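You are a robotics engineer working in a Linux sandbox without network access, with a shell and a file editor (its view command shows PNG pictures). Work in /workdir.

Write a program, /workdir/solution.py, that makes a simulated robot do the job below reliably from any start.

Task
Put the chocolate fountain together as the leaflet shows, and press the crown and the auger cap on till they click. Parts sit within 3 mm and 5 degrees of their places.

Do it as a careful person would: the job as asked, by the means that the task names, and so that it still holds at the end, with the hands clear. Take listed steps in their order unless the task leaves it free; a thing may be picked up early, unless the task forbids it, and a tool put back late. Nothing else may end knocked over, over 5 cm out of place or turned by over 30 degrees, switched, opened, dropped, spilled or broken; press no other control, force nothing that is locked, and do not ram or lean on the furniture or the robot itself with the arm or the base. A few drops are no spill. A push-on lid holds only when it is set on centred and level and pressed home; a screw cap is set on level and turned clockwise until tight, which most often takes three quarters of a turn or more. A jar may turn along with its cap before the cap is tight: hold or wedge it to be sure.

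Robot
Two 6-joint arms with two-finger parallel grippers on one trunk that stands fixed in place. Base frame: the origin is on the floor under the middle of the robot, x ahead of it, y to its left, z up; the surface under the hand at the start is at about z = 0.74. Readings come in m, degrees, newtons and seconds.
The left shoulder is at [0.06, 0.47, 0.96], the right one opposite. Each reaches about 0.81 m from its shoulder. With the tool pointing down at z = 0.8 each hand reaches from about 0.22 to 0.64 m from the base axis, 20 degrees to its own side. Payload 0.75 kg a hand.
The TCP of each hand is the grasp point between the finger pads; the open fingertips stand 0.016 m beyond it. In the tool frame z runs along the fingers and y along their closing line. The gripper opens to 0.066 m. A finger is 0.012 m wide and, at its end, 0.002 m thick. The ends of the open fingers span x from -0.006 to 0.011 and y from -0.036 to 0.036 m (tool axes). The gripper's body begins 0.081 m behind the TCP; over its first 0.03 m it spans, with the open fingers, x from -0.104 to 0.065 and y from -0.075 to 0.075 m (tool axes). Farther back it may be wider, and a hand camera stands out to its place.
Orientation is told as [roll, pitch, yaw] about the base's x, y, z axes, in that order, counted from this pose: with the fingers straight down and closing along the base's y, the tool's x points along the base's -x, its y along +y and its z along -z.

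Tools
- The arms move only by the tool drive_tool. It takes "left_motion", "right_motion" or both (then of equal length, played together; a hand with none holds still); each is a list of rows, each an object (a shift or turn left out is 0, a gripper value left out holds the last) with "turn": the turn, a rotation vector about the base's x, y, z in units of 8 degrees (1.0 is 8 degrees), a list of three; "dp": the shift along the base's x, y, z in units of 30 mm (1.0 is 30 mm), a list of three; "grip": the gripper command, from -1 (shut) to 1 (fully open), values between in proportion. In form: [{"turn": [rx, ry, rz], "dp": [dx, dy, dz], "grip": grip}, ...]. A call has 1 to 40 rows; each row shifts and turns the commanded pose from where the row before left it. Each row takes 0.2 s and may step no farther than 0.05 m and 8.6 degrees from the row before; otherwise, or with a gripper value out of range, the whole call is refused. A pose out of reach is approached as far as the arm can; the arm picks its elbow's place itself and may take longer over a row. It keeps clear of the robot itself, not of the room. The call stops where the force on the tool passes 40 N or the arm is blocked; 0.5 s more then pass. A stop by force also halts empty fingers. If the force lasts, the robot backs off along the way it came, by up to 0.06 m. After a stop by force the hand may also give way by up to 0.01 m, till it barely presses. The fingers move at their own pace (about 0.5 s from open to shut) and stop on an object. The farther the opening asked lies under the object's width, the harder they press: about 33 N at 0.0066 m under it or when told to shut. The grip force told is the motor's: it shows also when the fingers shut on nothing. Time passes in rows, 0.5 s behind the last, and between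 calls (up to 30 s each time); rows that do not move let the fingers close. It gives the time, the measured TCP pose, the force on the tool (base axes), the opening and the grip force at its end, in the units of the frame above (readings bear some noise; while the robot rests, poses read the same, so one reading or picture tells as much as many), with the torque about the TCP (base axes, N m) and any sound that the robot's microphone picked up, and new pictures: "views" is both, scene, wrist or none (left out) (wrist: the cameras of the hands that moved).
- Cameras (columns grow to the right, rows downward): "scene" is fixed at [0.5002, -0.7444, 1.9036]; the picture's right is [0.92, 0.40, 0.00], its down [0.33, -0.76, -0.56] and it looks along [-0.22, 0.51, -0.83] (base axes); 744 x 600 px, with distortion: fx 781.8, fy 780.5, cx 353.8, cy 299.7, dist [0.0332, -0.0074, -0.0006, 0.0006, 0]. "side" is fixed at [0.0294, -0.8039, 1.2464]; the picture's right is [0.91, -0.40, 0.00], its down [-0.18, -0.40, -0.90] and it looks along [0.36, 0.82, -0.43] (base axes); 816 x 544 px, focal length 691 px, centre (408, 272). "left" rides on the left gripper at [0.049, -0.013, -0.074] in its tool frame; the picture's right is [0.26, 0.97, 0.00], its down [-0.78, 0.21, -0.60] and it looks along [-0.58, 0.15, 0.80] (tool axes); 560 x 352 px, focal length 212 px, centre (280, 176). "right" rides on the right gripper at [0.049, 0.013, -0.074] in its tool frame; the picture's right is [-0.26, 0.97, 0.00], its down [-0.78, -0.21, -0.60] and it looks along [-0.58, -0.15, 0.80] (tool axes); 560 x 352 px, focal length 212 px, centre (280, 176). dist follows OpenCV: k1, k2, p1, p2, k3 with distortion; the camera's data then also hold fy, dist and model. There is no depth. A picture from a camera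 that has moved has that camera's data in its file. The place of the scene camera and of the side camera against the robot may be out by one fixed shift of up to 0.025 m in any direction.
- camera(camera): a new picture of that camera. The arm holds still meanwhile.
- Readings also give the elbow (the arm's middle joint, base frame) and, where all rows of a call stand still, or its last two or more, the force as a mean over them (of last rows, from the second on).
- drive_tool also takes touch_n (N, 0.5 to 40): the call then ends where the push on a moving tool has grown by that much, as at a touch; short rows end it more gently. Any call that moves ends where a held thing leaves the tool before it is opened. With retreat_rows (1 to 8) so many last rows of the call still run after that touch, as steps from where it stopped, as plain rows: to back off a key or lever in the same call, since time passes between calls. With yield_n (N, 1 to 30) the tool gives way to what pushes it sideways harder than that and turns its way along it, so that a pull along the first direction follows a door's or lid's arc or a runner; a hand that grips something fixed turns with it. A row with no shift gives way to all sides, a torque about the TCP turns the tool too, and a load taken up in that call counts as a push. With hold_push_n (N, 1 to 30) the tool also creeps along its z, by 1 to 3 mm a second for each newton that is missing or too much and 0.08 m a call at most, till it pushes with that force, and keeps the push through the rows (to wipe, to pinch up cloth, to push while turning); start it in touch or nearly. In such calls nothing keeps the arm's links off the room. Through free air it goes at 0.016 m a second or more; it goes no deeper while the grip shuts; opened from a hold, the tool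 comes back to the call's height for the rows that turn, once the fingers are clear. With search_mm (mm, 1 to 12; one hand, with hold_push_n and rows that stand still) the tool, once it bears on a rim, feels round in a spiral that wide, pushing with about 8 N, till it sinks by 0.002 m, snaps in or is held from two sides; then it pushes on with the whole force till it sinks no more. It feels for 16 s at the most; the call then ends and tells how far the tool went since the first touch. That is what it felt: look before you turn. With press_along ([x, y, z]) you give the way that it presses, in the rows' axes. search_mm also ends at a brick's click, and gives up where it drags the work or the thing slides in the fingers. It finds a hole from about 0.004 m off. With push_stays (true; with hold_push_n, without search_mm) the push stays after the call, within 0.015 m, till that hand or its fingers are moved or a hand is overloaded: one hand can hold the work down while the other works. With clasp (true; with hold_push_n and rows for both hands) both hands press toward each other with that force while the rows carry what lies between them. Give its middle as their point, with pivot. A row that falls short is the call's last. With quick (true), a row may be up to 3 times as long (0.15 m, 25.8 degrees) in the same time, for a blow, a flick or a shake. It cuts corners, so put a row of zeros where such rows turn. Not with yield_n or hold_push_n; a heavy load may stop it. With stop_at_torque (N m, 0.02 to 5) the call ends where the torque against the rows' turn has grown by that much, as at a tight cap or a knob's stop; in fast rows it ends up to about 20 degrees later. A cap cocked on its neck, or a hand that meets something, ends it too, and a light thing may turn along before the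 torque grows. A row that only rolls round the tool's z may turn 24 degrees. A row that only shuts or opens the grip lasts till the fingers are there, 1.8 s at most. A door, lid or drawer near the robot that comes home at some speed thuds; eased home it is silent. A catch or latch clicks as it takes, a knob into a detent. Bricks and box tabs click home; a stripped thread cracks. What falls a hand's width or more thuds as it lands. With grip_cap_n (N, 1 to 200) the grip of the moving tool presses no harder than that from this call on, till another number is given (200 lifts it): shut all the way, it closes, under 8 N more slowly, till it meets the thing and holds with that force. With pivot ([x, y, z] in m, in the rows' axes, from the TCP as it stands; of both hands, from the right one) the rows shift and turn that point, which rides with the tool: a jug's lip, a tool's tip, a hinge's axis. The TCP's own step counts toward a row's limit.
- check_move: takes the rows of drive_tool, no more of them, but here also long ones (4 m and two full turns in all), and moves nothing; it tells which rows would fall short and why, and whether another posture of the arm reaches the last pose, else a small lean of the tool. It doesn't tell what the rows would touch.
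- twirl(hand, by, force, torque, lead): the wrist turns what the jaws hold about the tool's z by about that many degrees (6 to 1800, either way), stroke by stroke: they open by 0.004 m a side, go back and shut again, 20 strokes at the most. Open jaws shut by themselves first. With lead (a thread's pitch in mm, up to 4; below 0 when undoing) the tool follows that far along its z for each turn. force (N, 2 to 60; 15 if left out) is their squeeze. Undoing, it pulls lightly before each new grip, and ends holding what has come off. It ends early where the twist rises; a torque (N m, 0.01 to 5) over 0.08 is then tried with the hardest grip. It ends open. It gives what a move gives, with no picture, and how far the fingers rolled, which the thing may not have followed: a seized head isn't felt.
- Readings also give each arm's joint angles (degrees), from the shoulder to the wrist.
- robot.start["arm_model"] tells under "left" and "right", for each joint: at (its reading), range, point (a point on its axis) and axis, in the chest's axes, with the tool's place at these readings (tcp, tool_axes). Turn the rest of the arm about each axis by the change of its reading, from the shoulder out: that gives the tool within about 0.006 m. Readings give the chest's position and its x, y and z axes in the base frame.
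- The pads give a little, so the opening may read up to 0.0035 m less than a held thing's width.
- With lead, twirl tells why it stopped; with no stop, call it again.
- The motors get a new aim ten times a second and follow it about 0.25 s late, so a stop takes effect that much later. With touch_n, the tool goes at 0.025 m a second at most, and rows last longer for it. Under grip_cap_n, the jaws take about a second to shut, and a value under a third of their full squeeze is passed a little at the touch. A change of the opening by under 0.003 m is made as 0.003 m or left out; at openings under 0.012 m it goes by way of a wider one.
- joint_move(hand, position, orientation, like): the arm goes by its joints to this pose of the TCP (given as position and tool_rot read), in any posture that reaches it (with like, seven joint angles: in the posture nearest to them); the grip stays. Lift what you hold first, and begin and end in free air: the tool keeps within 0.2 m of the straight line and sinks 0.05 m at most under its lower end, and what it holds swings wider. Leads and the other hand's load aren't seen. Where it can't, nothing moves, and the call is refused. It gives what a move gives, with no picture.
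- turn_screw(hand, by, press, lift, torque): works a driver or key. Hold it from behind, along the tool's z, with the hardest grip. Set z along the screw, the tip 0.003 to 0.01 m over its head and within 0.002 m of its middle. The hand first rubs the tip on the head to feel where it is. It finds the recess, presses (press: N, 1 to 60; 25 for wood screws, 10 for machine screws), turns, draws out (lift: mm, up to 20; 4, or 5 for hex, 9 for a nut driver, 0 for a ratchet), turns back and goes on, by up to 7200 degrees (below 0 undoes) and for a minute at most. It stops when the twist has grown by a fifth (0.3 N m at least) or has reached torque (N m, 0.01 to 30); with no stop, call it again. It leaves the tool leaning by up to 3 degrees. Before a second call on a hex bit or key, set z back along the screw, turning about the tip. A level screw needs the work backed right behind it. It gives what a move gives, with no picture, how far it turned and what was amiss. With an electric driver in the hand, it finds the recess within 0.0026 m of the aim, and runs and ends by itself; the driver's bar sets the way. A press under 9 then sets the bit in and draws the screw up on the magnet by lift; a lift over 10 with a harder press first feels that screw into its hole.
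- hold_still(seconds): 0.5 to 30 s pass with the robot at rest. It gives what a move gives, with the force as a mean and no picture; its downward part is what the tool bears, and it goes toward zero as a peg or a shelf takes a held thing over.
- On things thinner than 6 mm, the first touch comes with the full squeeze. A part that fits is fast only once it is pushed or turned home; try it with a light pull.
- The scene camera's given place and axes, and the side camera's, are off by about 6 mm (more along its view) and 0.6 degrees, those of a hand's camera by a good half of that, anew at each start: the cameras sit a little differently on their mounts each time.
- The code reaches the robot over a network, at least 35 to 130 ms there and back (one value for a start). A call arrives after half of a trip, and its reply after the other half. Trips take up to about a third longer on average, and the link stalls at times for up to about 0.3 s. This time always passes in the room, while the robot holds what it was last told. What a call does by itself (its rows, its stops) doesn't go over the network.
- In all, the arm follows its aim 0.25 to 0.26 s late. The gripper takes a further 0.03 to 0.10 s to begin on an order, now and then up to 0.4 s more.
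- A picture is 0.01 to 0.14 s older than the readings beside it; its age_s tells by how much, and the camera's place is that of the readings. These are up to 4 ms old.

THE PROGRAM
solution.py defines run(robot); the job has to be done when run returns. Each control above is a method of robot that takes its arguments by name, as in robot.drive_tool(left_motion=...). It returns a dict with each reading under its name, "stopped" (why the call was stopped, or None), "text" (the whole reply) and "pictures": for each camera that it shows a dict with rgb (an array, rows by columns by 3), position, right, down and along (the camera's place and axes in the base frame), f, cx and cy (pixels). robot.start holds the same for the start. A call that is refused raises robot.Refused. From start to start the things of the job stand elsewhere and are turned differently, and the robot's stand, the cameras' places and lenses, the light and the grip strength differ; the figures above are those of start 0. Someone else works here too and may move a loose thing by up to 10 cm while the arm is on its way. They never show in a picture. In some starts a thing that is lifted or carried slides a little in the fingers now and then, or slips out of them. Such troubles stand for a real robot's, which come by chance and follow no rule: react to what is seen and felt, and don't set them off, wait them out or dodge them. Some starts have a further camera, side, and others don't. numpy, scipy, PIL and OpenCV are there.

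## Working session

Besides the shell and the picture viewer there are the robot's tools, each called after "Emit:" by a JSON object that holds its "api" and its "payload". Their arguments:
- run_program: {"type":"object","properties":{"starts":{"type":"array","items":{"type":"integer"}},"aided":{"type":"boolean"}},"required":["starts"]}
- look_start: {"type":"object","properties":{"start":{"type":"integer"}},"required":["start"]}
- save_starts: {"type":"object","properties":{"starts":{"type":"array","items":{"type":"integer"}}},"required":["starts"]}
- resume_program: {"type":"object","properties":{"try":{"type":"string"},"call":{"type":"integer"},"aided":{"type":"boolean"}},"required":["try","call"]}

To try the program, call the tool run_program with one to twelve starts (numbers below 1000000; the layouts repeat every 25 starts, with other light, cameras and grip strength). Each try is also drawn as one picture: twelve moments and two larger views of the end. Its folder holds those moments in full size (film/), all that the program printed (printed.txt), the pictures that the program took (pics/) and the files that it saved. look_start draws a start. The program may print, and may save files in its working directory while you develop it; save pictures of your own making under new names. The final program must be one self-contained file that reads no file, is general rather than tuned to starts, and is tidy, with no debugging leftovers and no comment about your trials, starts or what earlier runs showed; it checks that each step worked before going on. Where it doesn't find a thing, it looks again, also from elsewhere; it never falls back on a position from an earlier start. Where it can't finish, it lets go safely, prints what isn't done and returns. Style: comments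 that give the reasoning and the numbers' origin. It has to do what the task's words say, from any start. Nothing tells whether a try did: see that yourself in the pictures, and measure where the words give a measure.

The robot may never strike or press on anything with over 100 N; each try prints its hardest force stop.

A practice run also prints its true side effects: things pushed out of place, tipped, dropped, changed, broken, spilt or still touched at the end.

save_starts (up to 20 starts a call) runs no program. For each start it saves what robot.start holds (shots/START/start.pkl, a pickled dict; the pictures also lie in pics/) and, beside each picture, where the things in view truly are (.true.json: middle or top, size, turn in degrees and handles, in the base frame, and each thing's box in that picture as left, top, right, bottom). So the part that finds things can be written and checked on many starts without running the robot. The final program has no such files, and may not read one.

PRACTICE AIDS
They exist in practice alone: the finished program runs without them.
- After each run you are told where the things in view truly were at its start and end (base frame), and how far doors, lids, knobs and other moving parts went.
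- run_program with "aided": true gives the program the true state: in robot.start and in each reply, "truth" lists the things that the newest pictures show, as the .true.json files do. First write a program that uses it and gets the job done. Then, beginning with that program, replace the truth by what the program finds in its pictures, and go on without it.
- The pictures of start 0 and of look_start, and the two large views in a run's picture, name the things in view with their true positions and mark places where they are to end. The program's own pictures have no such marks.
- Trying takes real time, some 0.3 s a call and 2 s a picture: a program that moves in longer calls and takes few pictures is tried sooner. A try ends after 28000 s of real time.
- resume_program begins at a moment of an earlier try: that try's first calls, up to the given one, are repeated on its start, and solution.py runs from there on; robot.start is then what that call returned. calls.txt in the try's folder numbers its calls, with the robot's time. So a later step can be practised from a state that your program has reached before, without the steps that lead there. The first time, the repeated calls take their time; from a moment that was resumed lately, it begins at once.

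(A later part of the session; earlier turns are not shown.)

Emit:
{"api": "run_program", "payload": {"starts": [3,5,6,9,10,11,15,17,19,21,22,23], "aided": true}}

```text
start 3: the program ran to its end; ended at 34 s after 32 calls; force stops 0; side effects: none; picture: runs/009_start3/film.png
truly, at the start (base frame, m): fountain base middle [0.435, 0.0, 0.791], turned -90.0 degrees; auger bearing middle [0.478, 0.26, 0.744], turned -87.0 degrees; fountain auger middle [0.493, 0.135, 0.829], turned -78.0 degrees; fountain tower middle [0.305, 0.316, 0.824], turned 138.0 degrees; large tier middle [0.451, -0.173, 0.755], turned -82.0 degrees; tier spacer middle [0.456, 0.342, 0.746], turned 97.0 degrees; medium tier middle [0.313, -0.224, 0.755], turned -69.0 degrees; tier spacer middle [0.31, -0.122, 0.746], turned 108.0 degrees; small tier middle [0.372, 0.153, 0.755], turned -1.0 degrees; fountain crown middle [0.454, -0.346, 0.751], turned -66.0 degrees; auger cap middle [0.285, 0.055, 0.75], turned -86.0 degrees; leaflet middle [0.638, -0.238, 0.873], turned -89.0 degrees
truly, at the end (base frame, m): fountain base middle [0.435, 0.0, 0.791], turned -90.0 degrees; auger bearing middle [0.478, 0.26, 0.744], turned -87.0 degrees; fountain auger middle [0.493, 0.135, 0.829], turned -78.0 degrees; fountain tower middle [0.305, 0.316, 0.824], turned 138.0 degrees; large tier middle [0.451, -0.173, 0.755], turned -82.0 degrees; tier spacer middle [0.456, 0.342, 0.746], turned 97.0 degrees; medium tier middle [0.313, -0.224, 0.755], turned -69.0 degrees; tier spacer middle [0.31, -0.122, 0.746], turned 108.0 degrees; small tier middle [0.372, 0.153, 0.755], turned -1.0 degrees; fountain crown middle [0.454, -0.346, 0.751], turned -66.0 degrees; auger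 cap middle [0.285, 0.055, 0.75], turned -86.0 degrees; carousel post middle [0.514, -0.501, 0.819], turned -90.0 degrees; carousel spindle middle [0.514, -0.57, 0.832], turned -90.0 degrees; carousel post middle [0.514, -0.639, 0.819], turned -90.0 degrees; carousel candle middle [0.566, -0.501, 0.778], turned -90.0 degrees; carousel candle middle [0.566, -0.547, 0.778], turned -90.0 degrees
[-0.1 -0.1  0.3][-0.2  0.4 -0.3][-1.4 -0.5 -0.7][-0.3 -0.5  0.4][-0.9 -0.7 -0.3][-0.7 -1.4  0.1][ 2.2 -1.  -1. ]
[-0.4  1.1  1.4][-0.2  1.2 -0.6][-0.5 -0.9  1. ][-0.  -0.9  0.9][ 0.6 -1.1 -0.6][-1.4 -2.7 -2.7][ 0.2 -1.3  0.8]

start 5: the program ran to its end; ended at 35 s after 32 calls; force stops 0; side effects: none; picture: runs/009_start5/film.png
truly, at the start (base frame, m): fountain base middle [0.379, -0.145, 0.791], turned -91.0 degrees; auger bearing middle [0.413, 0.025, 0.744], turned -139.0 degrees; fountain auger middle [0.323, -0.026, 0.829], turned -96.0 degrees; fountain tower middle [0.425, 0.179, 0.824], turned -175.0 degrees; large tier middle [0.386, -0.339, 0.755], turned -96.0 degrees; tier spacer middle [0.312, 0.239, 0.746], turned -29.0 degrees; medium tier middle [0.28, -0.516, 0.755], turned -7.0 degrees; tier spacer middle [0.242, -0.406, 0.746], turned -168.0 degrees; small tier middle [0.307, 0.127, 0.755], turned 154.0 degrees; fountain crown middle [0.433, -0.497, 0.751], turned -8.0 degrees; auger cap middle [0.234, -0.018, 0.75], turned 173.0 degrees; leaflet middle [0.576, 0.065, 0.873], turned 90.0 degrees; leaflet middle [0.588, -0.376, 0.873], turned -89.0 degrees; carousel post middle [0.464, -0.651, 0.819], turned -90.0 degrees
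truly, at the end (base frame, m): fountain base middle [0.379, -0.145, 0.791], turned -91.0 degrees; auger bearing middle [0.413, 0.025, 0.744], turned -139.0 degrees; fountain auger middle [0.323, -0.026, 0.829], turned -96.0 degrees; fountain tower middle [0.425, 0.179, 0.824], turned -175.0 degrees; large tier middle [0.386, -0.339, 0.755], turned -96.0 degrees; tier spacer middle [0.312, 0.239, 0.746], turned -29.0 degrees; medium tier middle [0.28, -0.516, 0.755], turned -7.0 degrees; tier spacer middle [0.242, -0.406, 0.746], turned -168.0 degrees; small tier middle [0.307, 0.127, 0.755], turned 154.0 degrees; fountain crown middle [0.433, -0.497, 0.751], turned -8.0 degrees; auger cap middle [0.234, -0.018, 0.75], turned 173.0 degrees; leaflet middle [0.588, -0.376, 0.873], turned -89.0 degrees; carousel post middle [0.464, -0.651, 0.819], turned -90.0 degrees; carousel spindle middle [0.464, -0.72, 0.832], turned -90.0 degrees; carousel candle middle [0.516, -0.651, 0.778], turned -90.0 degrees
[ 0.2 -0.2  0.7][-0.7  1.3 -0.8][-0.6 -0.3 -0.9][0.3 0.6 0.5][-1.  -0.6  0.7][-0.2  0.5  0.1][-0.1 -1.7  0.1]
[-0.2  0.3  0.4][ 0.1 -0.8 -0.9][-0.2 -0.2  0.2][-0.4 -0.4  0.1][-0.1  0.1 -0.3][-0.7 -0.7 -1. ][ 0.9 -0.4  1. ]

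start 6: the program ran to its end; ended at 33 s after 32 calls; force stops 0; side effects: none; picture: runs/009_start6/film.png
truly, at the start (base frame, m): fountain base middle [0.383, -0.043, 0.791], turned -90.0 degrees; auger bearing middle [0.22, -0.059, 0.744], turned -132.0 degrees; fountain auger middle [0.404, 0.125, 0.829], turned -128.0 degrees; fountain tower middle [0.414, 0.268, 0.824], turned 62.0 degrees; large tier middle [0.427, -0.198, 0.755], turned -88.0 degrees; tier spacer middle [0.342, 0.145, 0.746], turned -100.0 degrees; medium tier middle [0.286, -0.241, 0.755], turned -73.0 degrees; tier spacer middle [0.306, -0.464, 0.746], turned 64.0 degrees; small tier middle [0.327, 0.3, 0.755], turned -6.0 degrees; fountain crown middle [0.441, -0.433, 0.751], turned -131.0 degrees; auger cap middle [0.275, -0.071, 0.75], turned 9.0 degrees; leaflet middle [0.576, 0.165, 0.873], turned 90.0 degrees; leaflet middle [0.613, -0.289, 0.873], turned -90.0 degrees
truly, at the end (base frame, m): fountain base middle [0.383, -0.043, 0.791], turned -90.0 degrees; auger bearing middle [0.22, -0.059, 0.744], turned -132.0 degrees; fountain auger middle [0.404, 0.125, 0.829], turned -128.0 degrees; fountain tower middle [0.414, 0.268, 0.824], turned 62.0 degrees; large tier middle [0.427, -0.198, 0.755], turned -88.0 degrees; tier spacer middle [0.342, 0.145, 0.746], turned -100.0 degrees; medium tier middle [0.286, -0.241, 0.755], turned -73.0 degrees; tier spacer middle [0.306, -0.464, 0.746], turned 64.0 degrees; small tier middle [0.327, 0.3, 0.755], turned -6.0 degrees; fountain crown middle [0.441, -0.433, 0.751], turned -131.0 degrees; auger cap middle [0.275, -0.071, 0.75], turned 9.0 degrees; carousel post middle [0.464, -0.551, 0.819],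 turned -90.0 degrees; carousel spindle middle [0.464, -0.62, 0.832], turned -90.0 degrees; carousel candle middle [0.516, -0.551, 0.778], turned -90.0 degrees; carousel post middle [0.464, -0.689, 0.819], turned -90.0 degrees; carousel candle middle [0.516, -0.597, 0.778], turned -90.0 degrees
[ 0.3 -1.   0.7][-0.8  0.  -2.1][ 0.3  0.5 -0. ][0.7 0.5 0.9][0.5 1.  0.6][-0.8 -0.2 -0.9][ 2.  -1.3  0.6]
[ 0.2 -0.2  0.6][-0.3  0.3 -0.4][ 0.4 -0.8 -0.9][ 1.  -1.3  0.7][0.2 0.5 0.2][-1.6  0.6 -0.4][ 0.7 -0.8  0.6]

start 9: the program ran to its end; ended at 32 s after 32 calls; force stops 0; side effects: none; picture: runs/009_start9/film.png
truly, at the start (base frame, m): fountain base middle [0.385, -0.1, 0.791], turned -90.0 degrees; auger bearing middle [0.252, 0.028, 0.744], turned -106.0 degrees; fountain auger middle [0.344, 0.073, 0.829], turned -112.0 degrees; fountain tower middle [0.29, 0.208, 0.824], turned -98.0 degrees; large tier middle [0.394, -0.28, 0.755], turned -98.0 degrees; tier spacer middle [0.367, 0.155, 0.746], turned 85.0 degrees; medium tier middle [0.317, -0.451, 0.755], turned 177.0 degrees; tier spacer middle [0.251, -0.287, 0.746], turned -132.0 degrees; small tier middle [0.324, 0.301, 0.755], turned -19.0 degrees; fountain crown middle [0.419, -0.389, 0.751], turned 176.0 degrees; auger cap middle [0.259, -0.119, 0.75], turned 25.0 degrees; leaflet middle [0.59, -0.33, 0.873], turned -89.0 degrees; leaflet middle [0.576, 0.115, 0.873], turned 90.0 degrees; carousel post middle [0.464, -0.601, 0.819], turned -90.0 degrees; carousel candle middle [0.516, -0.601, 0.778], turned -90.0 degrees; carousel spindle middle [0.464, -0.67, 0.832], turned -90.0 degrees
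truly, at the end (base frame, m): fountain base middle [0.385, -0.1, 0.791], turned -90.0 degrees; auger bearing middle [0.252, 0.028, 0.744], turned -106.0 degrees; fountain auger middle [0.344, 0.073, 0.829], turned -112.0 degrees; fountain tower middle [0.29, 0.208, 0.824], turned -98.0 degrees; large tier middle [0.394, -0.28, 0.755], turned -98.0 degrees; tier spacer middle [0.367, 0.155, 0.746], turned 85.0 degrees; medium tier middle [0.317, -0.451, 0.755], turned 177.0 degrees; tier spacer middle [0.251, -0.287, 0.746], turned -132.0 degrees; small tier middle [0.324, 0.301, 0.755], turned -19.0 degrees; fountain crown middle [0.419, -0.389, 0.751], turned 176.0 degrees; auger cap middle [0.259, -0.119, 0.75], turned 25.0 degrees; carousel post middle [0.464, -0.601, 0.819], turned -90.0 degrees; leaflet middle [0.59, -0.33, 0.873], turned -89.0 degrees; carousel spindle middle [0.464, -0.67, 0.832], turned -90.0 degrees; carousel candle middle [0.516, -0.601, 0.778], turned -90.0 degrees; carousel candle middle [0.516, -0.647, 0.778], turned -90.0 degrees
[-0.2 -0.7  0.1][ 0.5 -0.5 -1. ][0.5 0.9 0.7][1.1 2.2 0.3][-1.3 -0.5  0.7][-1.4  0.7  0.7][ 0.8  0.9 -1.5]
[0.1 0.7 1.3][-0.7  0.1 -1.2][-2.2  0.2 -1.5][-0.9 -1.2 -0.3][ 1.9 -0.5  0.1][ 0.9 -1.7  0.2][0.6 0.1 0.9]

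start 10: the program ran to its end; ended at 32 s after 32 calls; force stops 0; side effects: none; picture: runs/009_start10/film.png
truly, at the start (base frame, m): fountain base middle [0.426, 0.053, 0.791], turned -95.0 degrees; auger bearing middle [0.296, -0.032, 0.744], turned 51.0 degrees; fountain auger middle [0.425, 0.21, 0.829], turned -123.0 degrees; fountain tower middle [0.459, 0.402, 0.824], turned 123.0 degrees; large tier middle [0.413, -0.152, 0.755], turned -114.0 degrees; tier spacer middle [0.285, 0.419, 0.746], turned -18.0 degrees; medium tier middle [0.326, -0.317, 0.755], turned 3.0 degrees; tier spacer middle [0.46, -0.294, 0.746], turned -27.0 degrees; small tier middle [0.344, 0.332, 0.755], turned -18.0 degrees; fountain crown middle [0.428, -0.37, 0.751], turned -7.0 degrees; auger cap middle [0.287, -0.086, 0.75], turned 78.0 degrees; leaflet middle [0.634, -0.16, 0.873], turned -90.0 degrees; leaflet middle [0.626, 0.265, 0.873], turned 90.0 degrees; carousel post middle [0.514, -0.451, 0.819], turned -90.0 degrees
truly, at the end (base frame, m): fountain base middle [0.426, 0.053, 0.791], turned -95.0 degrees; auger bearing middle [0.296, -0.032, 0.744], turned 51.0 degrees; fountain auger middle [0.425, 0.21, 0.829], turned -123.0 degrees; fountain tower middle [0.459, 0.402, 0.824], turned 123.0 degrees; large tier middle [0.413, -0.152, 0.755], turned -114.0 degrees; tier spacer middle [0.285, 0.419, 0.746], turned -18.0 degrees; medium tier middle [0.326, -0.317, 0.755], turned 3.0 degrees; tier spacer middle [0.46, -0.294, 0.746], turned -27.0 degrees; small tier middle [0.344, 0.332, 0.755], turned -18.0 degrees; fountain crown middle [0.428, -0.37, 0.751], turned -7.0 degrees; auger cap middle [0.287, -0.086, 0.75], turned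 78.0 degrees; carousel post middle [0.514, -0.451, 0.819], turned -90.0 degrees; carousel spindle middle [0.514, -0.52, 0.832], turned -90.0 degrees; carousel post middle [0.514, -0.589, 0.819], turned -90.0 degrees; carousel candle middle [0.566, -0.451, 0.778], turned -90.0 degrees; carousel candle middle [0.566, -0.497, 0.778], turned -90.0 degrees
[ 0.2 -0.5  0.1][0.8 0.9 1.2][-1.4  1.2 -3. ][-2.3  1.5 -2.5][-0.5  0.8  0.9][-0.4  2.2 -0.4][-1.9 -0.9 -2.8]
[0.2 1.1 0.4][0.4 1.1 1.4][-1.1 -2.1 -2. ][ 0.8 -3.3 -2.9][ 1.9 -1.4 -0.5][ 2.6  2.3 -1.2][ 0.1 -0.4 -2.9]

start 11: the program ran to its end; ended at 32 s after 32 calls; force stops 0; side effects: none; picture: runs/009_start11/film.png
truly, at the start (base frame, m): fountain base middle [0.485, 0.05, 0.791], turned -90.0 degrees; auger bearing middle [0.327, 0.2, 0.744], turned 16.0 degrees; fountain auger middle [0.495, 0.202, 0.829], turned -116.0 degrees; fountain tower middle [0.44, 0.274, 0.824], turned -114.0 degrees; large tier middle [0.497, -0.174, 0.755], turned -87.0 degrees; tier spacer middle [0.328, -0.014, 0.746], turned 12.0 degrees; medium tier middle [0.389, -0.363, 0.755], turned -117.0 degrees; tier spacer middle [0.394, -0.123, 0.746], turned 145.0 degrees; small tier middle [0.374, 0.364, 0.755], turned 101.0 degrees; fountain crown middle [0.516, -0.349, 0.751], turned -118.0 degrees; auger cap middle [0.365, 0.124, 0.75], turned -159.0 degrees
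truly, at the end (base frame, m): fountain base middle [0.485, 0.05, 0.791], turned -90.0 degrees; auger bearing middle [0.327, 0.2, 0.744], turned 16.0 degrees; fountain auger middle [0.495, 0.202, 0.829], turned -116.0 degrees; fountain tower middle [0.44, 0.274, 0.824], turned -114.0 degrees; large tier middle [0.497, -0.174, 0.755], turned -87.0 degrees; tier spacer middle [0.328, -0.014, 0.746], turned 12.0 degrees; medium tier middle [0.389, -0.363, 0.755], turned -117.0 degrees; tier spacer middle [0.394, -0.123, 0.746], turned 145.0 degrees; small tier middle [0.374, 0.364, 0.755], turned 101.0 degrees; fountain crown middle [0.516, -0.349, 0.751], turned -118.0 degrees; auger cap middle [0.365, 0.124, 0.75], turned -159.0 degrees; carousel post middle [0.564, -0.451, 0.819], turned -90.0 degrees; carousel spindle middle [0.564, -0.52, 0.832], turned -90.0 degrees
[-0.3 -0.6  0.3][ 0.1  0.2 -0.3][ 0.3 -0.4  0.2][-0.   0.7  1.6][ 1.6  0.5 -0.1][-0.7  1.6 -1.7][ 0.8 -1.1 -1.3]
[0.6 0.3 0.4][ 0.4 -0.1 -1.9][-1.  -0.1  0.2][ 0.5 -0.2  0.9][-1.8 -0.9  1. ][-1.1 -0.6 -0.4][0.9 0.1 1.8]

start 15: the program ran to its end; ended at 34 s after 32 calls; force stops 0; side effects: none; picture: runs/009_start15/film.png
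truly, at the start (base frame, m): fountain base middle [0.432, -0.121, 0.791], turned -89.0 degrees; auger bearing middle [0.294, -0.211, 0.744], turned -34.0 degrees; fountain auger middle [0.453, 0.007, 0.829], turned -92.0 degrees; fountain tower middle [0.482, 0.108, 0.824], turned -175.0 degrees; large tier middle [0.444, -0.306, 0.755], turned -89.0 degrees; tier spacer middle [0.323, 0.009, 0.746], turned -33.0 degrees; medium tier middle [0.304, -0.382, 0.755], turned -74.0 degrees; tier spacer middle [0.379, -0.478, 0.746], turned 1.0 degrees; small tier middle [0.318, 0.205, 0.755], turned -163.0 degrees; fountain crown middle [0.455, -0.446, 0.751], turned -6.0 degrees; auger cap middle [0.31, -0.122, 0.75], turned 25.0 degrees; leaflet middle [0.641, -0.327, 0.873], turned -91.0 degrees; carousel post middle [0.514, -0.601, 0.819], turned -90.0 degrees; leaflet middle [0.626, 0.115, 0.873], turned 90.0 degrees; carousel candle middle [0.566, -0.601, 0.778], turned -90.0 degrees; carousel spindle middle [0.514, -0.67, 0.832], turned -90.0 degrees
truly, at the end (base frame, m): fountain base middle [0.432, -0.121, 0.791], turned -89.0 degrees; auger bearing middle [0.294, -0.211, 0.744], turned -34.0 degrees; fountain auger middle [0.453, 0.007, 0.829], turned -92.0 degrees; fountain tower middle [0.482, 0.108, 0.824], turned -175.0 degrees; large tier middle [0.444, -0.306, 0.755], turned -89.0 degrees; tier spacer middle [0.323, 0.009, 0.746], turned -33.0 degrees; medium tier middle [0.304, -0.382, 0.755], turned -74.0 degrees; tier spacer middle [0.379, -0.478, 0.746], turned 1.0 degrees; small tier middle [0.318, 0.205, 0.755], turned -163.0 degrees; fountain crown middle [0.455, -0.446, 0.751], turned -6.0 degrees; auger cap middle [0.31, -0.122, 0.75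], turned 25.0 degrees; carousel post middle [0.514, -0.601, 0.819], turned -90.0 degrees; carousel spindle middle [0.514, -0.67, 0.832], turned -90.0 degrees; leaflet middle [0.641, -0.327, 0.873], turned -91.0 degrees
[ 0.2 -0.1  0.3][-0.   1.1 -0.6][-0.4  0.4 -0.3][ 0.2  0.5 -0.4][-0.8 -0.1 -0. ][-0.8 -0.3 -0.3][0.8 0.1 1.1]
[ 0.3 -1.2 -0.5][ 0.6 -0.4 -1.3][-0.8 -0.1 -0.8][-1.  -0.2  0.4][-1.1  0.1  0.9][-0.8  1.  -1.1][0.9 1.1 1.1]

start 17: the program ran to its end; ended at 34 s after 32 calls; force stops 0; side effects: none; picture: runs/009_start17/film.png
truly, at the start (base frame, m): fountain base middle [0.362, 0.064, 0.791], turned -101.0 degrees; auger bearing middle [0.299, -0.078, 0.744], turned -160.0 degrees; fountain auger middle [0.365, 0.234, 0.829], turned -79.0 degrees; fountain tower middle [0.416, 0.383, 0.824], turned 72.0 degrees; large tier middle [0.397, -0.161, 0.755], turned -87.0 degrees; tier spacer middle [0.258, 0.246, 0.746], turned 8.0 degrees; medium tier middle [0.276, -0.332, 0.755], turned -169.0 degrees; tier spacer middle [0.253, -0.203, 0.746], turned -55.0 degrees; small tier middle [0.283, 0.322, 0.755], turned 179.0 degrees; fountain crown middle [0.393, -0.327, 0.751], turned -87.0 degrees; auger cap middle [0.428, -0.067, 0.75], turned 167.0 degrees; leaflet middle [0.602, -0.181, 0.873], turned -88.0 degrees; leaflet middle [0.576, 0.265, 0.873], turned 90.0 degrees
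truly, at the end (base frame, m): fountain base middle [0.362, 0.064, 0.791], turned -101.0 degrees; auger bearing middle [0.299, -0.078, 0.744], turned -160.0 degrees; fountain auger middle [0.365, 0.234, 0.829], turned -79.0 degrees; fountain tower middle [0.416, 0.383, 0.824], turned 72.0 degrees; large tier middle [0.397, -0.161, 0.755], turned -87.0 degrees; tier spacer middle [0.258, 0.246, 0.746], turned 8.0 degrees; medium tier middle [0.276, -0.332, 0.755], turned -169.0 degrees; tier spacer middle [0.253, -0.203, 0.746], turned -55.0 degrees; small tier middle [0.283, 0.322, 0.755], turned 179.0 degrees; fountain crown middle [0.393, -0.327, 0.751], turned -87.0 degrees; auger cap middle [0.428, -0.067, 0.75], turned 167.0 degrees; carousel post middle [0.464, -0.451, 0.819], turned -90.0 degrees; carousel spindle middle [0.464, -0.52, 0.832], turned -90.0 degrees; carousel post middle [0.464, -0.589, 0.819], turned -90.0 degrees; carousel candle middle [0.516, -0.451, 0.778], turned -90.0 degrees; carousel candle middle [0.516, -0.497, 0.778], turned -90.0 degrees
[ 0.5 -0.7  1.1][-1.2  0.1  1.1][ 0.6 -0.8 -0.3][ 1.6  3.2 -1.2][1.6 2.3 1.3][-1.2  0.1 -0.5][-1.3  0.4 -1.2]
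[ 1.  -1.  -0.3][-1.6  1.2 -0.3][3.1 2.1 1.2][-0.4 -2.2  0.8][0.7 0.2 0.7][-0.6  2.8 -1. ][-1.2  0.1 -0.5]

start 19: the program ran to its end; ended at 34 s after 32 calls; force stops 0; side effects: none; picture: runs/009_start19/film.png
truly, at the start (base frame, m): fountain base middle [0.36, -0.028, 0.791], turned -91.0 degrees; auger bearing middle [0.428, 0.197, 0.744], turned 93.0 degrees; fountain auger middle [0.399, 0.108, 0.829], turned -66.0 degrees; fountain tower middle [0.367, 0.242, 0.824], turned -172.0 degrees; large tier middle [0.419, -0.196, 0.755], turned -90.0 degrees; tier spacer middle [0.302, 0.11, 0.746], turned -77.0 degrees; medium tier middle [0.276, -0.298, 0.755], turned -3.0 degrees; tier spacer middle [0.317, -0.192, 0.746], turned -165.0 degrees; small tier middle [0.374, 0.357, 0.755], turned 25.0 degrees; fountain crown middle [0.436, -0.371, 0.751], turned -20.0 degrees; auger cap middle [0.239, -0.413, 0.75], turned 86.0 degrees; leaflet middle [0.597, -0.239, 0.873], turned -91.0 degrees; carousel post middle [0.464, -0.501, 0.819], turned -90.0 degrees; carousel candle middle [0.516, -0.501, 0.778], turned -90.0 degrees; leaflet middle [0.576, 0.215, 0.873], turned 90.0 degrees; carousel spindle middle [0.464, -0.57, 0.832], turned -90.0 degrees
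truly, at the end (base frame, m): fountain base middle [0.36, -0.028, 0.791], turned -91.0 degrees; auger bearing middle [0.428, 0.197, 0.744], turned 93.0 degrees; fountain auger middle [0.399, 0.108, 0.829], turned -66.0 degrees; fountain tower middle [0.367, 0.242, 0.824], turned -172.0 degrees; large tier middle [0.419, -0.196, 0.755], turned -90.0 degrees; tier spacer middle [0.302, 0.11, 0.746], turned -77.0 degrees; medium tier middle [0.276, -0.298, 0.755], turned -3.0 degrees; tier spacer middle [0.317, -0.192, 0.746], turned -165.0 degrees; small tier middle [0.374, 0.357, 0.755], turned 25.0 degrees; fountain crown middle [0.436, -0.371, 0.751], turned -20.0 degrees; auger cap middle [0.239, -0.413, 0.75], turned 86.0 degrees; carousel post middle [0.464, -0.501, 0.819], turned -90.0 degrees; carousel spindle middle [0.464, -0.57, 0.832], turned -90.0 degrees; carousel candle middle [0.516, -0.501, 0.778], turned -90.0 degrees; carousel post middle [0.464, -0.639, 0.819], turned -90.0 degrees; carousel candle middle [0.516, -0.547, 0.778], turned -90.0 degrees
[ 0.3 -1.2 -0.2][-1.   0.8 -0.4][ 0.1 -0.6 -0.6][-0.2  1.2 -0.3][0.3 0.8 1.1][-0.8 -0.   0.3][ 1.   0.7 -0.1]
[-0.9  0.6  0.4][-0.5  0.5 -0.9][ 1.7 -0.7  0.2][ 0.5 -0.2  0. ][ 0.7 -0.6  0.6][-1.   0.1 -0.4][-0.6  0.3  0.1]

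start 21: the program ran to its end; ended at 34 s after 32 calls; force stops 0; side effects: none; picture: runs/009_start21/film.png
truly, at the start (base frame, m): fountain base middle [0.517, 0.024, 0.791], turned -86.0 degrees; auger bearing middle [0.366, 0.023, 0.744], turned -10.0 degrees; fountain auger middle [0.536, 0.151, 0.829], turned -124.0 degrees; fountain tower middle [0.566, 0.301, 0.824], turned 102.0 degrees; large tier middle [0.545, -0.163, 0.755], turned -90.0 degrees; tier spacer middle [0.409, 0.177, 0.746], turned 154.0 degrees; medium tier middle [0.412, -0.311, 0.755], turned 89.0 degrees; tier spacer middle [0.391, -0.185, 0.746], turned 131.0 degrees; small tier middle [0.486, 0.332, 0.755], turned -83.0 degrees; fountain crown middle [0.533, -0.313, 0.751], turned -34.0 degrees; auger cap middle [0.366, 0.066, 0.75], turned -11.0 degrees
truly, at the end (base frame, m): fountain base middle [0.517, 0.024, 0.791], turned -86.0 degrees; auger bearing middle [0.366, 0.023, 0.744], turned -10.0 degrees; fountain auger middle [0.536, 0.151, 0.829], turned -124.0 degrees; fountain tower middle [0.566, 0.301, 0.824], turned 102.0 degrees; large tier middle [0.545, -0.163, 0.755], turned -90.0 degrees; tier spacer middle [0.409, 0.177, 0.746], turned 154.0 degrees; medium tier middle [0.412, -0.311, 0.755], turned 89.0 degrees; tier spacer middle [0.391, -0.185, 0.746], turned 131.0 degrees; small tier middle [0.486, 0.332, 0.755], turned -83.0 degrees; fountain crown middle [0.533, -0.313, 0.751], turned -34.0 degrees; auger cap middle [0.366, 0.066, 0.75], turned -11.0 degrees; carousel post middle [0.614, -0.501, 0.819], turned -90.0 degrees
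[ 0.9 -0.7  0.4][ 0.1  0.2 -1.7][-0.  -0.1  0.3][0.6 2.6 1.6][-1.   0.6  1.5][ 1.3  1.5 -0.3][-0.3 -0.7 -0.3]
[-0.7  0.8 -0.8][ 0.8 -1.  -0.8][-0.7  0.1  0.2][-1.2  0.2 -1.1][1.1 0.3 0.9][-1.2  0.9 -1.9][-0.7 -0.7  0.2]

start 22: the program ran to its end; ended at 32 s after 32 calls; force stops 0; side effects: none; picture: runs/009_start22/film.png
truly, at the start (base frame, m): fountain base middle [0.473, -0.047, 0.791], turned -88.0 degrees; auger bearing middle [0.352, 0.07, 0.744], turned 3.0 degrees; fountain auger middle [0.412, 0.091, 0.829], turned -82.0 degrees; fountain tower middle [0.502, 0.149, 0.824], turned 112.0 degrees; large tier middle [0.509, -0.232, 0.755], turned -82.0 degrees; tier spacer middle [0.377, 0.16, 0.746], turned -1.0 degrees; medium tier middle [0.364, -0.368, 0.755], turned -106.0 degrees; tier spacer middle [0.395, -0.199, 0.746], turned 143.0 degrees; small tier middle [0.511, 0.306, 0.755], turned 153.0 degrees; fountain crown middle [0.472, -0.352, 0.751], turned 112.0 degrees; auger cap middle [0.465, 0.089, 0.75], turned -16.0 degrees; leaflet middle [0.676, 0.165, 0.873], turned 90.0 degrees; leaflet middle [0.71, -0.286, 0.873], turned -94.0 degrees
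truly, at the end (base frame, m): fountain base middle [0.473, -0.047, 0.791], turned -88.0 degrees; auger bearing middle [0.352, 0.07, 0.744], turned 3.0 degrees; fountain auger middle [0.412, 0.091, 0.829], turned -82.0 degrees; fountain tower middle [0.502, 0.149, 0.824], turned 112.0 degrees; large tier middle [0.509, -0.232, 0.755], turned -82.0 degrees; tier spacer middle [0.377, 0.16, 0.746], turned -1.0 degrees; medium tier middle [0.364, -0.368, 0.755], turned -106.0 degrees; tier spacer middle [0.395, -0.199, 0.746], turned 143.0 degrees; small tier middle [0.511, 0.306, 0.755], turned 153.0 degrees; fountain crown middle [0.472, -0.352, 0.751], turned 112.0 degrees; auger cap middle [0.465, 0.089, 0.75], turned -16.0 degrees; carousel post middle [0.564, -0.551, 0.819], turned -90.0 degrees; carousel spindle middle [0.564, -0.62, 0.832], turned -90.0 degrees
[ 0.4 -0.7  0.1][-1.  -0.7 -1.4][ 0.8  1.  -0.7][-0.4  0.4  0.5][0.6 0.4 1.1][-0.3 -0.1 -0.8][0.7 1.  0.3]
[0.4 0.7 0.5][ 0.4 -0.4 -1.7][-1.   0.1  1.4][-0.2 -1.6 -0. ][ 0.5 -0.5  1. ][-0.8 -0.9 -0.8][0.8 0.3 1.7]

start 23: the program ran to its end; ended at 32 s after 32 calls; force stops 0; side effects: none; picture: runs/009_start23/film.png
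truly, at the start (base frame, m): fountain base middle [0.415, 0.029, 0.791], turned -87.0 degrees; auger bearing middle [0.54, 0.242, 0.744], turned 41.0 degrees; fountain auger middle [0.437, 0.161, 0.829], turned -121.0 degrees; fountain tower middle [0.498, 0.411, 0.824], turned -179.0 degrees; large tier middle [0.509, -0.16, 0.755], turned -93.0 degrees; tier spacer middle [0.512, 0.314, 0.746], turned -45.0 degrees; medium tier middle [0.357, -0.25, 0.755], turned -87.0 degrees; tier spacer middle [0.322, 0.172, 0.746], turned -2.0 degrees; small tier middle [0.381, 0.309, 0.755], turned 140.0 degrees; fountain crown middle [0.535, -0.28, 0.751], turned -82.0 degrees; auger cap middle [0.316, -0.151, 0.75], turned 97.0 degrees; leaflet middle [0.676, 0.265, 0.873], turned 90.0 degrees; leaflet middle [0.703, -0.185, 0.873], turned -85.0 degrees; carousel post middle [0.564, -0.451, 0.819], turned -90.0 degrees
truly, at the end (base frame, m): fountain base middle [0.415, 0.029, 0.791], turned -87.0 degrees; auger bearing middle [0.54, 0.242, 0.744], turned 41.0 degrees; fountain auger middle [0.437, 0.161, 0.829], turned -121.0 degrees; fountain tower middle [0.498, 0.411, 0.824], turned -179.0 degrees; large tier middle [0.509, -0.16, 0.755], turned -93.0 degrees; tier spacer middle [0.512, 0.314, 0.746], turned -45.0 degrees; medium tier middle [0.357, -0.25, 0.755], turned -87.0 degrees; tier spacer middle [0.322, 0.172, 0.746], turned -2.0 degrees; small tier middle [0.381, 0.309, 0.755], turned 140.0 degrees; fountain crown middle [0.535, -0.28, 0.751], turned -82.0 degrees; auger cap middle [0.316, -0.151, 0.75], turned 97.0 degrees; carousel post middle [0.564, -0.451, 0.819], turned -90.0 degrees; carousel spindle middle [0.564, -0.52, 0.832], turned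 -90.0 degrees
[1.  0.6 0.9][ 0.3  0.2 -0.2][-3.8 -1.7 -2.6][0.3 0.  0.4][-2.2 -0.6 -0.1][ 0.1  1.  -1.9][-0.6 -0.4  1.7]
[ 0.2 -0.2  0.5][-1.3  0.5  0.1][-2.9  1.9 -0.6][-2.8 -0.   1.1][-0.3 -0.2 -1.8][-1.4  1.3 -0.8][ 1.2  1.5 -0.5]
```

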